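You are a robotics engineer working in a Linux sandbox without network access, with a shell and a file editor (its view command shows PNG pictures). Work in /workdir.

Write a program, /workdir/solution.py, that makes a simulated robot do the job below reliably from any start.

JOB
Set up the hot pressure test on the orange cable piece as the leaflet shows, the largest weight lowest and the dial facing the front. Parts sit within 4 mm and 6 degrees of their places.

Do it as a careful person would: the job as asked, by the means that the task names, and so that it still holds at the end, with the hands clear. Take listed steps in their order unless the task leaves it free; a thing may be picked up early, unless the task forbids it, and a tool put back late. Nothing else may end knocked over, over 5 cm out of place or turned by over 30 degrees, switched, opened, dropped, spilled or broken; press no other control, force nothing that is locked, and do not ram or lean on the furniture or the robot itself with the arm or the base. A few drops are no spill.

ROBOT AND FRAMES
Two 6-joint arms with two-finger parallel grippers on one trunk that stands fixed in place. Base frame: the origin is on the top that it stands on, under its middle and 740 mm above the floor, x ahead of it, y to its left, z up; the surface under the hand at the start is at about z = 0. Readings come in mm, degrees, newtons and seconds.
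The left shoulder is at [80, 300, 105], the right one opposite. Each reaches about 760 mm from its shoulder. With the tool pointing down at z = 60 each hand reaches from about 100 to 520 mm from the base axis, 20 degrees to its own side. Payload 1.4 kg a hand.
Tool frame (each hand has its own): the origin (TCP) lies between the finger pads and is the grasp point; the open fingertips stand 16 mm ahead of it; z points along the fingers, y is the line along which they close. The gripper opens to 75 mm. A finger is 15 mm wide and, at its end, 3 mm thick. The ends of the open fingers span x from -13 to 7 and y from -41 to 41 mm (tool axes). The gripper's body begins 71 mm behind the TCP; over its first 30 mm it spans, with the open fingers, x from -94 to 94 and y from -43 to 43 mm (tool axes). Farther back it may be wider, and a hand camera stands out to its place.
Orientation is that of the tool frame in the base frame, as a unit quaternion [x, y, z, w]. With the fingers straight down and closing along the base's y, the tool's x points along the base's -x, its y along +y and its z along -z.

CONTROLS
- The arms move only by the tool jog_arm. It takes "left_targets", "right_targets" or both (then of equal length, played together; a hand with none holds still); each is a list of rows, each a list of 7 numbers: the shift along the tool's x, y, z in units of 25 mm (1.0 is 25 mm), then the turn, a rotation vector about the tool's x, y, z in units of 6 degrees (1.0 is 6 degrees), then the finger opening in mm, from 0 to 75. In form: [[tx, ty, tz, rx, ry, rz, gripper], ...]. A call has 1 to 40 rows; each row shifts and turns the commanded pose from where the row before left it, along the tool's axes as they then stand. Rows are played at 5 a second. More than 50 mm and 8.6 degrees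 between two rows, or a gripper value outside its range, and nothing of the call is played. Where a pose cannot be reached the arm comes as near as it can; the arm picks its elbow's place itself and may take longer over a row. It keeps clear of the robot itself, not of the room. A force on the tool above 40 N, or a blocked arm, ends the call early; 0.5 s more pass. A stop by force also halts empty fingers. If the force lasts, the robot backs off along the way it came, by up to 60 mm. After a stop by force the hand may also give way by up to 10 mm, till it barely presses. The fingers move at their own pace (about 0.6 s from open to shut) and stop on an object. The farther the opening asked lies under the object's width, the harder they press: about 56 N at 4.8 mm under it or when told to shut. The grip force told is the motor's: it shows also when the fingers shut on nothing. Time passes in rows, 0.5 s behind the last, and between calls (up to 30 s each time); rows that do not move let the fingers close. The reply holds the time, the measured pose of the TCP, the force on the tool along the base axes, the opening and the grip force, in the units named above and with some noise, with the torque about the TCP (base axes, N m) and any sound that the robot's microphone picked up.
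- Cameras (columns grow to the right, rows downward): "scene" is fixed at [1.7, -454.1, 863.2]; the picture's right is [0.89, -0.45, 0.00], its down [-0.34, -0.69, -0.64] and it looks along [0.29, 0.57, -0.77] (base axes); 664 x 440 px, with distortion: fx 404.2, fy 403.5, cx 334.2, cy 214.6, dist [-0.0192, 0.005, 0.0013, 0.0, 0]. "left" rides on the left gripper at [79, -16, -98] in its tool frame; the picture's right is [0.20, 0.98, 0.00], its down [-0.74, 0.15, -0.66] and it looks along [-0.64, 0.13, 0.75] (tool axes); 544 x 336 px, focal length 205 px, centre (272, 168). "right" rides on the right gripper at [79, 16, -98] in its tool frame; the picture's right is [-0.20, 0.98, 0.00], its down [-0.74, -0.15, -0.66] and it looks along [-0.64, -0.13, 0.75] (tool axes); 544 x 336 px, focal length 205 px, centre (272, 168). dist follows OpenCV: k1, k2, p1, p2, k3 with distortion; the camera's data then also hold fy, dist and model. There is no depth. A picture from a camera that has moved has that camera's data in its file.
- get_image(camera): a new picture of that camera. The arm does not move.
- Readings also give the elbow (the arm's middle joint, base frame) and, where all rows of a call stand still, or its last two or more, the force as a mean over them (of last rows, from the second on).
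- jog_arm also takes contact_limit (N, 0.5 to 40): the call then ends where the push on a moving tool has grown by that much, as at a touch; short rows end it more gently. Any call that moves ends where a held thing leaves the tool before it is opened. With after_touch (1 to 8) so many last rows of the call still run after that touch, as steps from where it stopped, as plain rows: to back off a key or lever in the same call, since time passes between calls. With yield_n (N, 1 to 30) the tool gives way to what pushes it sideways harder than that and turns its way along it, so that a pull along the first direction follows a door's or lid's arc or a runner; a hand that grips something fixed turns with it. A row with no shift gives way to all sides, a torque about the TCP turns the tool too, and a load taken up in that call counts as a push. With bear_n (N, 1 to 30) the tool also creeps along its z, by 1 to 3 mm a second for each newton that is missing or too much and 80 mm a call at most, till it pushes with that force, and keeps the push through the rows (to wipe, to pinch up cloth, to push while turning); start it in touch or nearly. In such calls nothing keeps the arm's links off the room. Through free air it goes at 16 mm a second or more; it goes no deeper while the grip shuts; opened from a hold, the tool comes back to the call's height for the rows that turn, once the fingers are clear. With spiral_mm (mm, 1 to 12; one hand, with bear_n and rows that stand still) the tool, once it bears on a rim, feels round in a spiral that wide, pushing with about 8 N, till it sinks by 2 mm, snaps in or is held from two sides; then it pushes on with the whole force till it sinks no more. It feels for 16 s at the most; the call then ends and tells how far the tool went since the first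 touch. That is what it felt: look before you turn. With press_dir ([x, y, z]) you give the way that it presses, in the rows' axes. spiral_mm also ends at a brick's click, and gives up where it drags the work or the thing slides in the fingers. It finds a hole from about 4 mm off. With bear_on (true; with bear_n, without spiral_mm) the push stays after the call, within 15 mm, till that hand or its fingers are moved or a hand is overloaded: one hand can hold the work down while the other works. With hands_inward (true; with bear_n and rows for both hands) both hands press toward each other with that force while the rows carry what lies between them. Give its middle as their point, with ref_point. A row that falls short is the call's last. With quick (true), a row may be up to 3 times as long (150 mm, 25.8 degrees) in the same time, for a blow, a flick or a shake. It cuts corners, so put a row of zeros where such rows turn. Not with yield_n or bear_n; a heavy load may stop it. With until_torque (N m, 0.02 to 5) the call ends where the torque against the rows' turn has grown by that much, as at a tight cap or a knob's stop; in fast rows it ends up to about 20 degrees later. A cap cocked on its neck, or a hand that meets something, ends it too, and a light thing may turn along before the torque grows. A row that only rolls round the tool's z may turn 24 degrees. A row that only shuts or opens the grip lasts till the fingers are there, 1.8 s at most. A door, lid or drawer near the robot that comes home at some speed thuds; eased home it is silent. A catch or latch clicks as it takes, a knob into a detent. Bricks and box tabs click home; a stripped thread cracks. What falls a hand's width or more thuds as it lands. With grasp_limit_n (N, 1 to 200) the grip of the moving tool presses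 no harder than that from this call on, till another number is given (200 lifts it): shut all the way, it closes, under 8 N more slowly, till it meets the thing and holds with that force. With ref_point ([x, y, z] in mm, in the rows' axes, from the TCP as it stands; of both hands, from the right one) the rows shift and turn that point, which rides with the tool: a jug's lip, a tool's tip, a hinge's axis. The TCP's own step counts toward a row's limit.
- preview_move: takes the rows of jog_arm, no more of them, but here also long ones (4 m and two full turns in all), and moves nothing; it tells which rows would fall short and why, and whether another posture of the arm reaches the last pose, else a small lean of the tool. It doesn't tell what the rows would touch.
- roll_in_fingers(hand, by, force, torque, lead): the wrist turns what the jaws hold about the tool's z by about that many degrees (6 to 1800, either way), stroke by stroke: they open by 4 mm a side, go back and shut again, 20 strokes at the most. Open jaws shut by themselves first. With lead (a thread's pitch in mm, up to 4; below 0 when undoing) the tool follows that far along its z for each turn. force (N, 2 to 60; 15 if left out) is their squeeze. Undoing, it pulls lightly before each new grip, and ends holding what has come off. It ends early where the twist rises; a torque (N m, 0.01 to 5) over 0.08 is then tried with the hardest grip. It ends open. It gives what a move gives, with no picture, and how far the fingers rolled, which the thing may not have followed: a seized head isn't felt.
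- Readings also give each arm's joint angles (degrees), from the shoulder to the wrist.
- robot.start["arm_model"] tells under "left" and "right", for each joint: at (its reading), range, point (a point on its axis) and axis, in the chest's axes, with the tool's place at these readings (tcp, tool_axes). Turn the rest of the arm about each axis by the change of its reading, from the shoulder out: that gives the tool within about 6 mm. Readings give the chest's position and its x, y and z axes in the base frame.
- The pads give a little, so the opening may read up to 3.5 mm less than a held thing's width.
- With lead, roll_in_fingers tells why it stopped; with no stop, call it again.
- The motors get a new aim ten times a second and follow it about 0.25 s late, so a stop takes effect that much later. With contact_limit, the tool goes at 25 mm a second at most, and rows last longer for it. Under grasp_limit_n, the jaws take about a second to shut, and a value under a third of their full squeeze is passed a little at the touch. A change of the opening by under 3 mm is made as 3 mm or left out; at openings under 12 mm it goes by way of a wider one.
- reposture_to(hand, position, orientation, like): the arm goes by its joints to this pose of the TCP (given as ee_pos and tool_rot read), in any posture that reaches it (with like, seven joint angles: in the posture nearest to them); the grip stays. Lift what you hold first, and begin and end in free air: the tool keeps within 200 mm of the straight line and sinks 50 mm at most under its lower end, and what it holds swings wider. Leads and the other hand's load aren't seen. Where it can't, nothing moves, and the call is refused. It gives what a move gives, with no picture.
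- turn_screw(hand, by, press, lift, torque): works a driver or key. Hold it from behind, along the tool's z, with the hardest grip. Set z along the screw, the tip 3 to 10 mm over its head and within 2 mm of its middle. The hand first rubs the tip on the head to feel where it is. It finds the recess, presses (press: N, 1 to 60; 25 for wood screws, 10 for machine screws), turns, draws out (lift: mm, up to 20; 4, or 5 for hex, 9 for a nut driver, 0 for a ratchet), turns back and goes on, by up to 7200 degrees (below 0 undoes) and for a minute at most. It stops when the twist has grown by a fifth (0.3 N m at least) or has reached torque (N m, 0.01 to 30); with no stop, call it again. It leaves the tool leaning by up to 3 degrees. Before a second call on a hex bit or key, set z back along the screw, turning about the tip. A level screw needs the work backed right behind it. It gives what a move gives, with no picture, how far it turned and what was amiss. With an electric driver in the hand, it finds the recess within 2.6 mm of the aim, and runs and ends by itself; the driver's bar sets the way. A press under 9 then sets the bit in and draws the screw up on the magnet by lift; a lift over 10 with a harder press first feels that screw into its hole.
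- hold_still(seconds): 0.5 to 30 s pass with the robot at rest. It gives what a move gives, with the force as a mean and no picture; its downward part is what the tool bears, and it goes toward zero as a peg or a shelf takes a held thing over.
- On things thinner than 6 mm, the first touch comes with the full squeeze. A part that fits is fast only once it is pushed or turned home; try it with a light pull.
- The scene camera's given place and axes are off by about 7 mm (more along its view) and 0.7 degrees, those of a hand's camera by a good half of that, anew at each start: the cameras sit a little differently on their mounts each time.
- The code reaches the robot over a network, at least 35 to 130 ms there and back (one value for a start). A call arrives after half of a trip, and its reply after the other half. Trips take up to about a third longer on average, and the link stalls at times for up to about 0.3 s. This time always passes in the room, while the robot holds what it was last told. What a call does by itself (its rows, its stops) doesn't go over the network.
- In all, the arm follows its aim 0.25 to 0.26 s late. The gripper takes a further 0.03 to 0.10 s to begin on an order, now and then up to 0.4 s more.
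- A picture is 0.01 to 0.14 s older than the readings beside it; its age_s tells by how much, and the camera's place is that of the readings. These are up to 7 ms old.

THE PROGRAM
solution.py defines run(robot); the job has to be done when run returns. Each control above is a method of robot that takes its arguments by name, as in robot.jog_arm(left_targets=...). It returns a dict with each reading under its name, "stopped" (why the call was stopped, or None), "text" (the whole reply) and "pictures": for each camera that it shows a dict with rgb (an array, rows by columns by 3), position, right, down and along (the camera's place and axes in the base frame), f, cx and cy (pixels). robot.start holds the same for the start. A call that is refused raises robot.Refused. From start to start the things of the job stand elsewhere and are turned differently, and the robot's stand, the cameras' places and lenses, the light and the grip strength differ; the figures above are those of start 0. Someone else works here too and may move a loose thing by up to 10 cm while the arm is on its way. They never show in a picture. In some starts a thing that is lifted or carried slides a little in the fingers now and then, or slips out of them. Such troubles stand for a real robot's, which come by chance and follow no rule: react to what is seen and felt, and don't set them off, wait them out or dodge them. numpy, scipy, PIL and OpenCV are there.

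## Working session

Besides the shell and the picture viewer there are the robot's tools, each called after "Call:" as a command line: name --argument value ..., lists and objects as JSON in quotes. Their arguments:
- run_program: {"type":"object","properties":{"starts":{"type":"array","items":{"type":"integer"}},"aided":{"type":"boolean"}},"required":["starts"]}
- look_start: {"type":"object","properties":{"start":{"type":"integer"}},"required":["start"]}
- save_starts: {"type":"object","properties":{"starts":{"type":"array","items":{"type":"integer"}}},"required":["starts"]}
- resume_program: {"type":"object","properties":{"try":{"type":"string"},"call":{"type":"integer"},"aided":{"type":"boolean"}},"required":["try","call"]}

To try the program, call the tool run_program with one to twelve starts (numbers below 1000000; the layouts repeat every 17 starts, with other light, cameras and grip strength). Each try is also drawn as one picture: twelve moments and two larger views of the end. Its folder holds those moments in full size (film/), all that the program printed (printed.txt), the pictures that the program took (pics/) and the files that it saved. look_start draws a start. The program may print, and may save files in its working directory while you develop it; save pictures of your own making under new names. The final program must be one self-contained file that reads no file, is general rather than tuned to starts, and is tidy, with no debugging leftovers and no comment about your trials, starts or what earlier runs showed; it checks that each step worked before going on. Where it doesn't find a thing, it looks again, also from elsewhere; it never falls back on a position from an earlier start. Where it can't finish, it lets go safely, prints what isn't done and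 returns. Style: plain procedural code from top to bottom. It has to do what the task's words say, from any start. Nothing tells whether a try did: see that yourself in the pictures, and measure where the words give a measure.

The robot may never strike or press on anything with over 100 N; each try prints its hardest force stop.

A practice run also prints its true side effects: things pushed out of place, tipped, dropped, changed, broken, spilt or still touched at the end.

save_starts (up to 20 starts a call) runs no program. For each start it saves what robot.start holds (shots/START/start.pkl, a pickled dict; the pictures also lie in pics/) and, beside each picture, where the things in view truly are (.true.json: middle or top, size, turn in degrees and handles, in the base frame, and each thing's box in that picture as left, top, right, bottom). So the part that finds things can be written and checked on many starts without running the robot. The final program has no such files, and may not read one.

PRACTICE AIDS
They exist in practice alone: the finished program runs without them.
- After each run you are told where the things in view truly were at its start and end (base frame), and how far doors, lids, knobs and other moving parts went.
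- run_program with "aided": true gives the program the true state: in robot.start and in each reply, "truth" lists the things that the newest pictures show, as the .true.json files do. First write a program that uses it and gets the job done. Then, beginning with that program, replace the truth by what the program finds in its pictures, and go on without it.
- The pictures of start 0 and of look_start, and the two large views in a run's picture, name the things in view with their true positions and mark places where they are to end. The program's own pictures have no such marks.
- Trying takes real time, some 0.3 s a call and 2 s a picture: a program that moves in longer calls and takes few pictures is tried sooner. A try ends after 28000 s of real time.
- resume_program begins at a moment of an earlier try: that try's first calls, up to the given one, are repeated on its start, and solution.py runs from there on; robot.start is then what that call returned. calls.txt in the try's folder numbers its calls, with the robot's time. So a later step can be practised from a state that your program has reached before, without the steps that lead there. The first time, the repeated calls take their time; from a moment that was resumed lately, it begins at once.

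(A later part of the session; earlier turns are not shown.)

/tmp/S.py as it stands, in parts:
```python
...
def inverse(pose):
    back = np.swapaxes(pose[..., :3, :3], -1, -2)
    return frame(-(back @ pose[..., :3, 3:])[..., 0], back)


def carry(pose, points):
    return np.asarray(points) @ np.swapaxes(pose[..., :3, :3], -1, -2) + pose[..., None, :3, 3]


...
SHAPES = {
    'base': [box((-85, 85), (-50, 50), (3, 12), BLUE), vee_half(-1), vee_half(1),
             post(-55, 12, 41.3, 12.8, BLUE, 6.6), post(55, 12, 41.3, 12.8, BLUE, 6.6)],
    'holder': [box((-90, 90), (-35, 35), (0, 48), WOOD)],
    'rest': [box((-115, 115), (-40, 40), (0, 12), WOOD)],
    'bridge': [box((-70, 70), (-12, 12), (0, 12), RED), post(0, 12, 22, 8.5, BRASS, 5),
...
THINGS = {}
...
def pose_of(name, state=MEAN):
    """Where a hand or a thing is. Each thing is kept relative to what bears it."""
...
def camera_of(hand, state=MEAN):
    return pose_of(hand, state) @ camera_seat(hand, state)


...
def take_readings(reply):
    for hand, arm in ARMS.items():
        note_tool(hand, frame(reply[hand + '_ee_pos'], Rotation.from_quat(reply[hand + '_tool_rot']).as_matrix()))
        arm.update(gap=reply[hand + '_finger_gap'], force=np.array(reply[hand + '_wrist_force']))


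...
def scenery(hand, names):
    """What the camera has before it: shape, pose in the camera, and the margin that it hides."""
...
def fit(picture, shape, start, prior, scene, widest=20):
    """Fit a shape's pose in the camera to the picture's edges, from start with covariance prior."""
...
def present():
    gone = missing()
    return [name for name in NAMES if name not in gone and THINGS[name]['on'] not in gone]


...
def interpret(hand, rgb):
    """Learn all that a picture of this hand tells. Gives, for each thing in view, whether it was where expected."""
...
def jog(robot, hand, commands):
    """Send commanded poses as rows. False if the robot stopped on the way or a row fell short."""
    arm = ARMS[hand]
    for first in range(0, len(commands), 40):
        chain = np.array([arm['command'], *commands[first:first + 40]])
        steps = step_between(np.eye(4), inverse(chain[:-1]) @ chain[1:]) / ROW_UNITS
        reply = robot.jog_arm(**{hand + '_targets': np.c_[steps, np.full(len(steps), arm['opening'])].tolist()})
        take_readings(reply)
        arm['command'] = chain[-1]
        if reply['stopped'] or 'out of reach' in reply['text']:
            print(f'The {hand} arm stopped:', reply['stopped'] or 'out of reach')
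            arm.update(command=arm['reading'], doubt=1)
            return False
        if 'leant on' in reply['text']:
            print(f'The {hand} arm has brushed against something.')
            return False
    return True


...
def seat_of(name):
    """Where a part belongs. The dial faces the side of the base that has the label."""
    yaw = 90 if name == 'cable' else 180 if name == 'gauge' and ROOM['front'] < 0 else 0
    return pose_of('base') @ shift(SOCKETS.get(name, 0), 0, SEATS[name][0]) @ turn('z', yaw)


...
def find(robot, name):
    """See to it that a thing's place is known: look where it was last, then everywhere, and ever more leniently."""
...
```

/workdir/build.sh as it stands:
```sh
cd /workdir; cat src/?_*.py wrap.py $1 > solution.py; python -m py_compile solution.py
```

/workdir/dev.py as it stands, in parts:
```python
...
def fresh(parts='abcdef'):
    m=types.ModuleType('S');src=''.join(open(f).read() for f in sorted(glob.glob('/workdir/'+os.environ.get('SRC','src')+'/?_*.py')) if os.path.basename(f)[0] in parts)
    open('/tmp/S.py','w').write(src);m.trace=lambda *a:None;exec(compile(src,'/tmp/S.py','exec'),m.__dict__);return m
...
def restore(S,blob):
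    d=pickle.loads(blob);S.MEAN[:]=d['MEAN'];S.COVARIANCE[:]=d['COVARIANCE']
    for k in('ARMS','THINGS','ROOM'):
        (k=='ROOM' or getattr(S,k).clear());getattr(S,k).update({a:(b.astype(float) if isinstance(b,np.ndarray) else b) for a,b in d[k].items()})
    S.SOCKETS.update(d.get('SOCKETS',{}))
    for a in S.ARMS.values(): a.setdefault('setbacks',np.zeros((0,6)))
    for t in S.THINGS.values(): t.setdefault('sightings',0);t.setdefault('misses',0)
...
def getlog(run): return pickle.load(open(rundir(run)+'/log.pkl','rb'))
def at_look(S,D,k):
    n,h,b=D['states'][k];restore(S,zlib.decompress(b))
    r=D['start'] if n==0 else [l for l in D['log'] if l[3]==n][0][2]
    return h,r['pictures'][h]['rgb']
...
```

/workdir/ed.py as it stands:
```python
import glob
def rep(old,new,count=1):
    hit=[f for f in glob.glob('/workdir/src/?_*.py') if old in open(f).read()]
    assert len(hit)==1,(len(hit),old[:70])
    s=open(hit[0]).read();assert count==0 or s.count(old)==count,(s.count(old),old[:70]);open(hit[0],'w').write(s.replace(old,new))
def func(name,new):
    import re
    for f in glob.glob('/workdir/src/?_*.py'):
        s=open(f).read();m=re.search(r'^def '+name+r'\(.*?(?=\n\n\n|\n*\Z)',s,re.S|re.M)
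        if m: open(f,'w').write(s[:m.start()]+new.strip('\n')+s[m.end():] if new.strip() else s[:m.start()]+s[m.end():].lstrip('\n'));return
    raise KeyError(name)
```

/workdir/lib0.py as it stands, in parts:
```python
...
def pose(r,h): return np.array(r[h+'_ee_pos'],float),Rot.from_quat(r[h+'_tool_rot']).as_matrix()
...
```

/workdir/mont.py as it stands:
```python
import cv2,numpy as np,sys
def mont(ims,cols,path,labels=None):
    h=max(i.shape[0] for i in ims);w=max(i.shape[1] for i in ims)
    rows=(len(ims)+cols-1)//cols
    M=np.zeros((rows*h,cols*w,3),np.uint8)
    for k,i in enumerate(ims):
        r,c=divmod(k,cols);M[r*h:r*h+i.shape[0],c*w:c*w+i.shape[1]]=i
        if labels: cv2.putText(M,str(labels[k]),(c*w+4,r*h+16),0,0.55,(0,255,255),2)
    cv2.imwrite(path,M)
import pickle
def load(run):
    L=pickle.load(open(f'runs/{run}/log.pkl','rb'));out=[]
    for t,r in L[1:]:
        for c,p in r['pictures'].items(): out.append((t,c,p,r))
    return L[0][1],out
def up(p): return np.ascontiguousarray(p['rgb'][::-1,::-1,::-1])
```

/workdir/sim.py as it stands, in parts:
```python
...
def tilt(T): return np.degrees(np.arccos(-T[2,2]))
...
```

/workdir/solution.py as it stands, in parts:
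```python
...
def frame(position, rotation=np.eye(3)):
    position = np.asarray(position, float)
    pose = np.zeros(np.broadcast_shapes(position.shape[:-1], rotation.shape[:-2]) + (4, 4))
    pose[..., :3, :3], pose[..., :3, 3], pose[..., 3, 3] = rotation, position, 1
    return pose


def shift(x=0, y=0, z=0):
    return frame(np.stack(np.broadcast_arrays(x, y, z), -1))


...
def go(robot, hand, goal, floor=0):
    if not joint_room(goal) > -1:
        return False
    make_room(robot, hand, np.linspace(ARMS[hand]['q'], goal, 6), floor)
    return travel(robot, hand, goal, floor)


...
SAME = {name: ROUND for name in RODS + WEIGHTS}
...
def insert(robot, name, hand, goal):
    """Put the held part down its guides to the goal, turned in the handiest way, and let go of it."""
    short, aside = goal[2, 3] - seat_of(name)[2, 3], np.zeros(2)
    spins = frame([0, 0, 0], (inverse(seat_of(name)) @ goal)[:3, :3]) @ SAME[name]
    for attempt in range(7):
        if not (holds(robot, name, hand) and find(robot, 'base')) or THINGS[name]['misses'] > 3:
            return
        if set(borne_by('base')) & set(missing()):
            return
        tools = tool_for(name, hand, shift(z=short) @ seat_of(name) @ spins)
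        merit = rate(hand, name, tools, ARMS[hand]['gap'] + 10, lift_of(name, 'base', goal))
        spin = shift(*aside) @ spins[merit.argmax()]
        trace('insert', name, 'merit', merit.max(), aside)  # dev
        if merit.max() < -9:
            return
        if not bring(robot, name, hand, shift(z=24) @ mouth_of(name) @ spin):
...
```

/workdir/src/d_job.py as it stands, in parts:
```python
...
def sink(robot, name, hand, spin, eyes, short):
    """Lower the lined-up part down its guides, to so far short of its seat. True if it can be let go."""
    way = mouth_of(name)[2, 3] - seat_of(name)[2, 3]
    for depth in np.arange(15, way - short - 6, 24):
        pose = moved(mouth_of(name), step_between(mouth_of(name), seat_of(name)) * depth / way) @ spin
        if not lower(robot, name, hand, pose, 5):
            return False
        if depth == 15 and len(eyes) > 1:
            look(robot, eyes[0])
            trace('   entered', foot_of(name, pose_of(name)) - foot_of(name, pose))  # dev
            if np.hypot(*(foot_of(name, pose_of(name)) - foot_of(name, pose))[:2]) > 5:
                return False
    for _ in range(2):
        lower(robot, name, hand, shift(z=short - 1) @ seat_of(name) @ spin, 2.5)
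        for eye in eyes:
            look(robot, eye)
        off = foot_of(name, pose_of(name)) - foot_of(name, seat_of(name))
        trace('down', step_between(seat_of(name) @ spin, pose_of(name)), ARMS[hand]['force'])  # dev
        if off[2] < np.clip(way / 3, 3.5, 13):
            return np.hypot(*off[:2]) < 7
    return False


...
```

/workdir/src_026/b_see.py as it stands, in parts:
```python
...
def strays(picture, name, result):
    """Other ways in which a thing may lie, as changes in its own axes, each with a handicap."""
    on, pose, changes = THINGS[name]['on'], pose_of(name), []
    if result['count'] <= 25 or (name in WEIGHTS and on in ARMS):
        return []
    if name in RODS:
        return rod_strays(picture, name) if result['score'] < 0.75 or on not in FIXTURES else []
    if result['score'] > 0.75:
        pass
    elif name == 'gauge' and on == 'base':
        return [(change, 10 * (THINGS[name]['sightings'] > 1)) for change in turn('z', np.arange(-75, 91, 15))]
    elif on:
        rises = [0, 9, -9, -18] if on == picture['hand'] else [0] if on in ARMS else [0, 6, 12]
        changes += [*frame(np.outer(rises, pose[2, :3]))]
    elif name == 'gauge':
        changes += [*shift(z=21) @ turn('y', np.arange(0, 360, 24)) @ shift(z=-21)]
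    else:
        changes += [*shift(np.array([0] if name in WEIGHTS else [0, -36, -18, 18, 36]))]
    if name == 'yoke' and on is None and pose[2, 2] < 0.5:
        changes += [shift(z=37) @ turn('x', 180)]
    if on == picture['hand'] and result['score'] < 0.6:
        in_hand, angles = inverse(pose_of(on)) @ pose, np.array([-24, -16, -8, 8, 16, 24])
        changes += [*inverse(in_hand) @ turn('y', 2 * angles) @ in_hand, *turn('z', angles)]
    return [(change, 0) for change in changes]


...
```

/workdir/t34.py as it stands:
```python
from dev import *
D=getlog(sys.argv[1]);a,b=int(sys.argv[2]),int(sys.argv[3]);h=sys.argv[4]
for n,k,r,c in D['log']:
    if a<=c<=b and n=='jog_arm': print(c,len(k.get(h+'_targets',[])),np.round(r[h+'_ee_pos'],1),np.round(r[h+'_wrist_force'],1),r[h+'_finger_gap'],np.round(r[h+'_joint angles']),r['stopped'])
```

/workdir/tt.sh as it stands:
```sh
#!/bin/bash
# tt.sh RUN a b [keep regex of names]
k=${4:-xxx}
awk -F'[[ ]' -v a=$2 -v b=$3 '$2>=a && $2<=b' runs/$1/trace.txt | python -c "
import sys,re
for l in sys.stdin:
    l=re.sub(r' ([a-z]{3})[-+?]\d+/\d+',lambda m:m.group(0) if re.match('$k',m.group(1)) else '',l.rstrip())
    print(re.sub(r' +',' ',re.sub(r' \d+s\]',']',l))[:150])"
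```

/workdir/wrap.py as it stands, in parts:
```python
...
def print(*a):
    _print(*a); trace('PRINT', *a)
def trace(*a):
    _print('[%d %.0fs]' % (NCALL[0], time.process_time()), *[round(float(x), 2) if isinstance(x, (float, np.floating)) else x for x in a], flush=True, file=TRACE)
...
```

View /workdir/v/a.png

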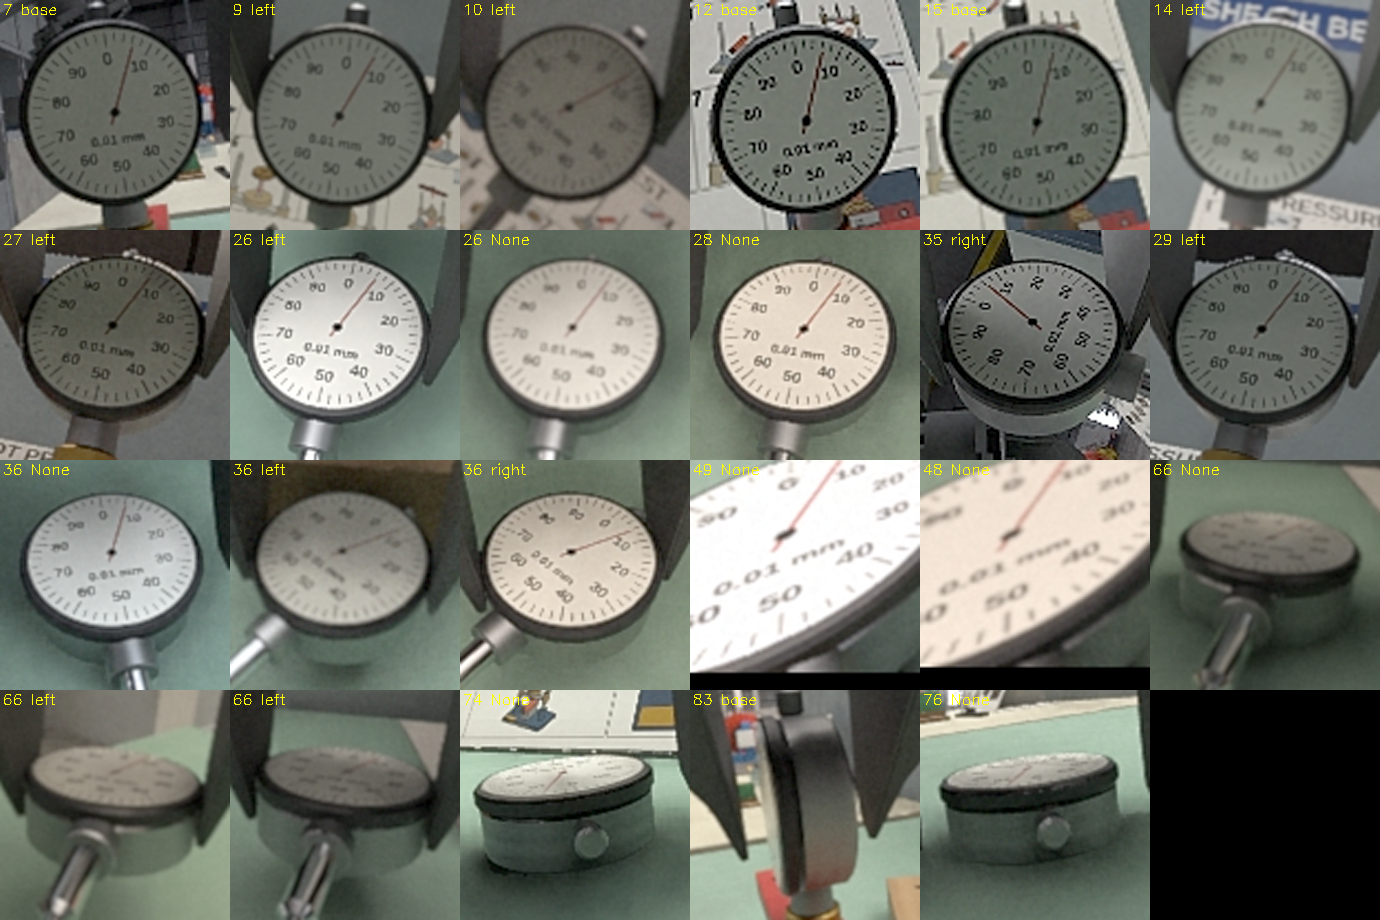

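```bash
cd /workdir && export OMP_NUM_THREADS=1; cat > t39.py <<'EOF'
from dev import *
S=fresh();C=pickle.load(open('/tmp/gc.pkl','rb'));G=S.SHAPES['gauge'];cy=S.cylinder
def var(front,back,rf,rims=(0,1),ro=26.5): return [cy([0,front,21],[0,back,21],ro,S.DARK,rims=rims),cy([0,-10.1,21],[0,-9,21],rf,S.PALE,rims=(0,) ),cy([0,back,21],[0,9.9,21],25.4,S.MIRROR,rims=())]+G[3:]
V={'cur':G,'front':var(-10,-5,24,(0,)),'24.5':var(-10,-5,24.5),'9/24.5':var(-9,-5,24.5),'9/24.5f':var(-9,-5,24.5,(0,)),'8.5/24.5':var(-8.5,-5,24.5),'9/6/24.5':var(-9,-6,24.5),'9/24.2':var(-9,-5,24.2),'9/24.8':var(-9,-5,24.8)}
R={v:[] for v in V};A=[]
for c in [c for c in C if c['on'] in (None,'base') and c['far']<260]:
    restore(S,zlib.decompress(c['b']));h=c['h'];pic=S.interpret(h,c['rgb'])
    if not pic['seen'].get('gauge'): continue
    W=S.pose_of('gauge');up=W[:3,2] if c['on'] else W[:3,1]
    if abs(up[2])<0.998: continue
    T=S.inverse(S.camera_of(h))@W;scene=S.scenery(h,[o for o in S.present() if o!='gauge']);A.append((c['ang'],c['far'],c['on']=='base'))
    for v,sh in V.items():
        r=S.fit(pic,sh,T,np.diag([2,2,2,6,6,6.])**2,scene,5);F=S.camera_of(h)@r['pose'];u=F[:3,2] if c['on'] else F[:3,1]
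        R[v].append((np.degrees(np.arccos(min(abs(u[2]),1))),r['score'],np.linalg.norm((S.carry(F,[[0,0,21]])-S.carry(W,[[0,0,21]])))))
A=np.array(A);print(len(A))
for v in V:
    r=np.array(R[v]);print('%-9s'%v,*['| n%d t%.1f/%.1f s%.2f d%.1f'%(m.sum(),np.median(r[m,0]),np.percentile(r[m,0],85),r[m,1].mean(),np.median(r[m,2])) for lo,hi in((0,20),(20,45),(45,90)) for m in [(A[:,0]>=lo)&(A[:,0]<hi)]])
EOF
time python t39.py
```

```text
329
cur       | n83 t2.9/4.6 s0.79 d0.9 | n64 t0.8/1.8 s0.70 d0.8 | n160 t0.9/2.0 s0.81 d0.7
front     | n83 t2.9/4.5 s0.79 d0.9 | n64 t0.8/1.9 s0.70 d1.0 | n160 t0.9/2.1 s0.81 d0.7
24.5      | n83 t3.2/5.2 s0.79 d0.8 | n64 t0.8/1.6 s0.70 d0.9 | n160 t1.0/2.1 s0.82 d0.6
9/24.5    | n83 t3.3/5.7 s0.78 d0.9 | n64 t0.9/1.9 s0.71 d0.9 | n160 t0.8/2.1 s0.82 d0.9
9/24.5f   | n83 t2.9/5.0 s0.78 d0.8 | n64 t0.8/1.7 s0.71 d1.0 | n160 t0.8/2.1 s0.83 d0.8
8.5/24.5  | n83 t3.5/6.0 s0.77 d1.1 | n64 t1.1/2.2 s0.72 d0.9 | n160 t0.7/2.0 s0.82 d1.0
9/6/24.5  | n83 t3.5/5.7 s0.78 d0.9 | n64 t1.0/2.0 s0.71 d0.9 | n160 t0.7/1.9 s0.82 d1.0
9/24.2    | n83 t3.0/5.2 s0.79 d1.0 | n64 t0.6/1.5 s0.71 d0.7 | n160 t0.8/2.1 s0.83 d1.0
9/24.8    | n83 t3.8/5.9 s0.75 d0.9 | n64 t1.8/2.7 s0.71 d1.3 | n160 t0.9/2.1 s0.81 d0.9
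real	5m40.801s
user	5m39.449s
sys	0m0.944s
```

```bash
cd /workdir && export OMP_NUM_THREADS=1; cat > e.py <<'EOF'
from ed import *
rep("""    if on == picture['hand'] and result['score'] < 0.6:
""","""    # Seen face on, the round gauge fits about as well at a false tilt.
    if on == picture['hand'] and result['score'] < (0.45 if name == 'gauge' else 0.6):
""")
func('foot_of','''
def foot_of(name, pose, stem=54):
    """The point of a part at this pose that goes into its guides first, or for the gauge, so far down its stem."""
    return pose[:3] @ [0, 0, -stem * (name == 'gauge'), 1]
''')
rep("off = foot_of(name, pose_of(name)) - foot_of(name, seat_of(name))","off = foot_of(name, pose_of(name), 14) - foot_of(name, seat_of(name), 14)")
EOF
python e.py; n=$(grep 'met something' runs/028_start140/trace.txt | sed 's/^.//;s/ .*//'); ./tt.sh 028_start140 $((n-22)) $((n+10)) 'bri|sma' | head -40; python t34.py 028_start140 $((n-3)) $((n+2)) left; for s in 130 133 134 141; do grep -B4 -A1 'out of reach' runs/028_start$s/trace.txt | grep -v ' look' | cut -c1-120; done
```

```text
[275] look 78 l sma+96/43
[275] insert small weight merit 20.17 [0. 0.]
[277] look 79 l bri+98/22 sma+92/43
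[277] over [ 0.6 0.5 25.1 0.4 0.7 0.8]
[281] look 80 l bri+98/31 sma+92/43
[281] over [ 1.2 -0.2 7. 0.3 0.1 0. ]
[286] lag [-0.4 -1.3 -0.4] [ 3.2 -2.1 -0.4]
[287] lag [ 0.3 -0.2 1.1] [ 2.5 -1.3 1. ]
[288] look 81 l bri+96/41 sma+72/18
[288] down [ 1.9 -0.3 0.2 -0.2 -0.1 0.1] [ 2.5 -1.3 1. ]
[292] look 82 l bri+99/43 sma+72/26
[292] seated? small weight [ 1.3 -0. -1. -0.8 -0.4 0.1]
[292] seated? small weight [ 1.3 -0. -1. -0.8 -0.4 0.1]
[292] direct bridge 30 -945.03
[292] via 99.61 103.25 [450. 210. 0.]
[292] plan bridge left 17 None lean 34.75
[295] strayed outer rod [0. 0. 0.] 41.42 29.49 0.77
[295] look 83 l bri+88/171
[295] pick bridge off [-0. 0.1 -0. 0. -0. 0. ] to go [ 28.8 -26.6 -67.9 0.7 1. -0.1]
[296] PRINT The left arm has met something.
[297] direct bridge 30 -945.03
[297] via 95.75 103.16 [450. 210. 0.]
[297] plan bridge left 17 None lean 33.91
[299] look 84 l bri+91/188
[299] pick bridge off [-0.1 -0.1 0. -0. 0.1 -0. ] to go [ 40. -11.8 -58.7 0. -0.3 0.1]
[304] look 85 l bri+78/250
[304] pick bridge off [-0.2 0.1 0.1 0. 0.1 0.1] to go [-1. 1.2 -1.5 0.2 -0. 0.1]
293 4 [462.7  52.9 189.1] [-0.5 -1.2 -0.1] 37.1 [ 24.  26.   0.  64.  60.  58. -42.] None
294 12 [590.5 135.1 104.4] [-0.7 -0.3  0.3] 37.1 [ 13.  44.   0.  53.  48.  70. -21.] None
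296 9 [612.7 113.3  60.3] [-9.8  2.7 -0.9] 37.1 [ 15.  53.   0.  48.  45.  71. -20.] None
297 8 [588.5 136.8  96.4] [ 4.9 -0.9  1.7] 37.1 [ 13.  45.   0.  52.  50.  70. -21.] None
298 11 [577.7 115.1  96.7] [ 4.5 -1.7  1.1] 37.1 [19. 41.  0. 60. 43. 91.  9.] None
[275 68s] direct bridge 62 100.23
[275 68s] plan bridge right 17 base lean 27.36
[279 69s] pick bridge off [-0.2 -0.2  0.1  0.5 -0.1 -0.2] to go [-30.8   0.5 -60.    0.2  -0.3  -0.4]
[281 69s] PRINT The right arm stopped: out of reach
[282 69s] direct bridge 62 99.99
[282 69s] plan bridge right 17 base lean 27.31
[285 70s] pick bridge off [-0.1  0.1 -0.1  0.2  0.  -0. ] to go [-33.4  13.7 -64.2   0.4   0.4   0.2]
[287 70s] PRINT The right arm stopped: out of reach
[288 70s] direct bridge 62 99.53
[180 54s]       strayed yoke [-0.1 -0.1  9. ] 188.54 105.35 0.87
[180 54s] down [-0.9  0.3  2.  -0.4  3.9  0. ] [-1.7 -2.8  0.8]
[182 54s] PRINT The right arm stopped: out of reach
[263 95s] direct small weight 57 100.68
[263 95s] plan small weight left 32 base lean 24.42
[267 96s] pick small weight off [ 0.1  0.7  0.1  0.1 -0.1  0.2] to go [-28.3 -16.7 -73.5   1.1   0.3   0.4]
[269 96s] PRINT The left arm stopped: out of reach
[270 97s] direct small weight 57 100.62
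[278 87s] direct medium weight 18 84.26
[278 87s] plan medium weight right 42 base lean 5.59
[281 89s] pick medium weight off [ 0.  0.  0. -0. -0.  0.] to go [  4.4   4.6 -76.1  -0.1   0.7   0.3]
[282 89s] PRINT The right arm stopped: out of reach
[283 89s] direct medium weight 19 69.14
```

```bash
cd /workdir && export OMP_NUM_THREADS=1; python - <<'EOF'
from dev import *
for run,c0,h in (('028_start130',281,'right'),('028_start130',287,'right'),('028_start133',182,'right'),('028_start134',269,'left'),('028_start141',282,'right')):
    D=getlog(run)
    for n,k,r,c in D['log']:
        if c==c0:
            t=r['text'];i=t.find('out of reach');print(run,c,len(k[h+'_targets']),np.round(r[h+'_joint angles']),r[h+'_ee_pos'],r[h+'_wrist_force'],repr(t[max(i-130,0):i+260]))
EOF
grep -c 'out of reach' runs/02[456]*/printed.txt | grep -v ':0'
```

```text
028_start130 281 4 [ 83.  42.   0.  65.  70.  62. -88.] [76.9, 159.9, 47.1] [0.6, 3.0, 0.1] "t_gripper_force: 0.1\nright_joint angles: [82.9, 41.6, 0.0, 65.4, 69.8, 61.6, -87.5]\nright_elbow: [84.1, -105.9, 301.8]\nright hand out of reach, approached as far as the arm can: row 1 (row 1: the arm would meet the robot's body; short by 4.0 mm and 0.0 degrees)\nright joints allow a turn about the tool's z of: [0.0, -30.0]\nchest position: [0.1, 0.0, 105.0]\nchest axes: [[1.0, 0.0, 0.0], [0"
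028_start130 287 4 [ 83.  36.   0.  76.  58.  63. -70.] [73.2, 156.0, 45.9] [0.5, 1.4, 0.9] "t_gripper_force: 0.1\nright_joint angles: [83.4, 35.6, 0.0, 76.0, 57.5, 62.7, -70.1]\nright_elbow: [80.2, -126.9, 320.0]\nright hand out of reach, approached as far as the arm can: row 2 (row 2: the arm would meet the robot's body; short by 8.0 mm and 0.0 degrees)\nright joints allow a turn about the tool's z of: [0.0, -40.0]\nchest position: [0.1, 0.0, 105.0]\nchest axes: [[1.0, 0.0, 0.0], [0"
028_start133 182 4 [ 75.  17.   0. 105.  20. 151.  44.] [296.9, 73.6, 117.7] [-0.4, 0.2, -0.5] "_gripper_force: 0.1\nright_joint angles: [74.8, 16.7, 0.0, 105.0, 20.4, 151.1, 44.5]\nright_elbow: [85.0, -206.9, 358.0]\nright hand out of reach, approached as far as the arm can: row 1 (row 1: the arm can't take that pose from this posture; short by 0.0 mm and 3.0 degrees)\nright joints allow a turn about the tool's z of: [70.0, -170.0]\nchest position: [0.1, -0.1, 104.9]\nchest axes: [[1.0,"
028_start134 269 4 [ 79.  46.   0.  60.  62.  69. -62.] [131.1, -187.4, 30.9] [1.1, -0.2, 1.5] '\nleft_gripper_force: 0.1\nleft_joint angles: [78.8, 46.5, 0.0, 60.3, 61.6, 68.6, -62.0]\nleft_elbow: [100.9, 91.9, 287.0]\nleft hand out of reach, approached as far as the arm can: row 3 (row 3: the arm would meet the other arm; short by 7.0 mm and 0.0 degrees)\nright_ee_pos: [214.2, -429.3, 262.7]\nright_tool_rot: [0.336, 0.911, -0.08, 0.223]\nright_wrist_force: [0.2, 0.5, -2.4]\nright_torque:'
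028_start141 282 9 [-37. -29.   0. 140.  70.  85. -55.] [139.5, -385.1, 63.9] [0.0, -1.2, 0.5] "ipper_force: 0.0\nright_joint angles: [-36.8, -29.1, 0.0, 139.5, 70.1, 84.8, -54.7]\nright_elbow: [-27.0, -235.0, 336.0]\nright hand out of reach, approached as far as the arm can: row 5 (row 5: the arm would meet the robot's body; short by 7.0 mm and 0.0 degrees)\nright joints allow a turn about the tool's z of: [20.0, 0.0]\nchest position: [-0.1, -0.1, 105.1]\nchest axes: [[1.0, 0.0, 0.0], ["
runs/024_start94/printed.txt:1
runs/024_start96/printed.txt:1
runs/025_start107/printed.txt:1
```

```bash
cd /workdir && export OMP_NUM_THREADS=1; cat > t40.py <<'EOF'
from dev import *
import re
S=fresh();R=[]
for run in sorted(glob.glob('runs/02[4568]_*')):
    D=getlog(run[5:]);L=open(run+'/trace.txt').read().split('\n');on=False;k=None;dk=None
    for l in L:
        if 'plan cable' in l: on=True
        if 'plan yoke' in l: break
        if ' look ' in l: k=int(l.split('look ')[1].split()[0])
        if on and ' down ' in l: dk=k
        if on and dk and 'seated? cable' in l:
            offs=[]
            for kk in (dk,k):
                h,rgb=at_look(S,D,kk);S.interpret(h,rgb);P=S.pose_of('cable');ax=S.seat_of('cable')[:3,0]
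                if kk==dk:
                    hand=S.THINGS['cable']['on']
                    if hand not in S.ARMS: break
                    H=S.pose_of(hand);sg=np.sign((H-P)[:3,3]@ax);lean=np.degrees(np.arcsin(-H[:3,2]@ax*sg))
                offs.append(sg*(P-S.seat_of('cable'))[:3,3]@ax)
            else: R.append((lean,*offs))
            dk=None
R=np.array(R)
for a in np.unique(np.round(R[:,0]/15)):
    m=np.round(R[:,0]/15)==a;print(a*15,m.sum(),'down %.1f+-%.1f after %.1f+-%.1f'%(R[m,1].mean(),R[m,1].std(),R[m,2].mean(),R[m,2].std()),np.sort(R[m,2]).round(1))
EOF
python t40.py
```

```text
-0.0 12 down -0.9+-1.3 after -0.0+-1.1 [-2.2 -1.5 -0.7 -0.6 -0.2 -0.1  0.1  0.1  0.7  1.   1.5  1.9]
15.0 6 down -0.2+-0.9 after 0.3+-0.9 [-1.  -0.1  0.   0.3  1.3  1.5]
30.0 1 down -1.4+-0.0 after -2.0+-0.0 [-2.]
45.0 58 down -0.6+-1.2 after 1.1+-1.4 [-4.3 -3.5 -2.5 -1.6 -0.9 -0.4 -0.4  0.   0.2  0.2  0.2  0.2  0.2  0.5  0.5  0.6  0.6  0.7  0.8  1.   1.1  1.1  1.1  1.1  1.3  1.4  1.4  1.4  1.5  1.5  1.5  1.5  1.5
  1.5  1.6  1.7  1.7  1.8  1.8  1.8  1.8  1.9  1.9  1.9  1.9  2.   2.1  2.1  2.2  2.2  2.3  2.3  2.4  2.4  2.4  2.5  2.8  3.9]
```

```bash
cd /workdir && export OMP_NUM_THREADS=1; cat > e.py <<'EOF'
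from ed import *
rep("""    spins = frame([0, 0, 0], (inverse(seat_of(name)) @ goal)[:3, :3]) @ SAME[name]
""","""    spins = frame([0, 0, 0], (inverse(seat_of(name)) @ goal)[:3, :3]) @ SAME[name]
    if name == 'cable':
        # Slanted fingers take it back with them a little as they let go.
        spins = spins @ shift(1.9 * pose_of(name)[:3, 0] @ pose_of(hand)[:3, 2])
""")
EOF
python e.py; bash build.sh; cat > final.sh <<'EOF'
cd /workdir; cat src/?_*.py | grep -v '# dev$' > solution.py; python -m py_compile solution.py
EOF
cat src/?_*.py | grep -v '# dev$' > /tmp/final.py; python - <<'EOF'
import ast,re,collections
src=open('/tmp/final.py').read();t=ast.parse(src)
names=collections.Counter(n.id for n in ast.walk(t) if isinstance(n,ast.Name) and isinstance(n.ctx,ast.Load))
for n in t.body:
    if isinstance(n,ast.FunctionDef):
        if not names[n.name]: print('unused func',n.name)
        loads={x.id for x in ast.walk(n) if isinstance(x,ast.Name) and isinstance(x.ctx,ast.Load)}
        for x in ast.walk(n):
            if isinstance(x,ast.Name) and isinstance(x.ctx,ast.Store) and x.id not in loads and x.id!='_': print('unused var',n.name,x.id)
            if isinstance(x,ast.arg) and x.arg not in loads: print('unused arg',n.name,x.arg)
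    elif isinstance(n,ast.Assign):
        for x in ast.walk(n.targets[0]):
            if isinstance(x,ast.Name) and not names[x.id]: print('unused const',x.id)
print(len(src.split('\n')),[i+1 for i,l in enumerate(src.split('\n')) if len(l)>120],re.findall(r'trace|tried|truth|debug',src))
EOF
```

```text
unused arg raised hand
unused arg viewpoints hand
unused func run
2080 [493, 674, 680, 880, 1399, 1589, 1674, 1944] ['trace']
```

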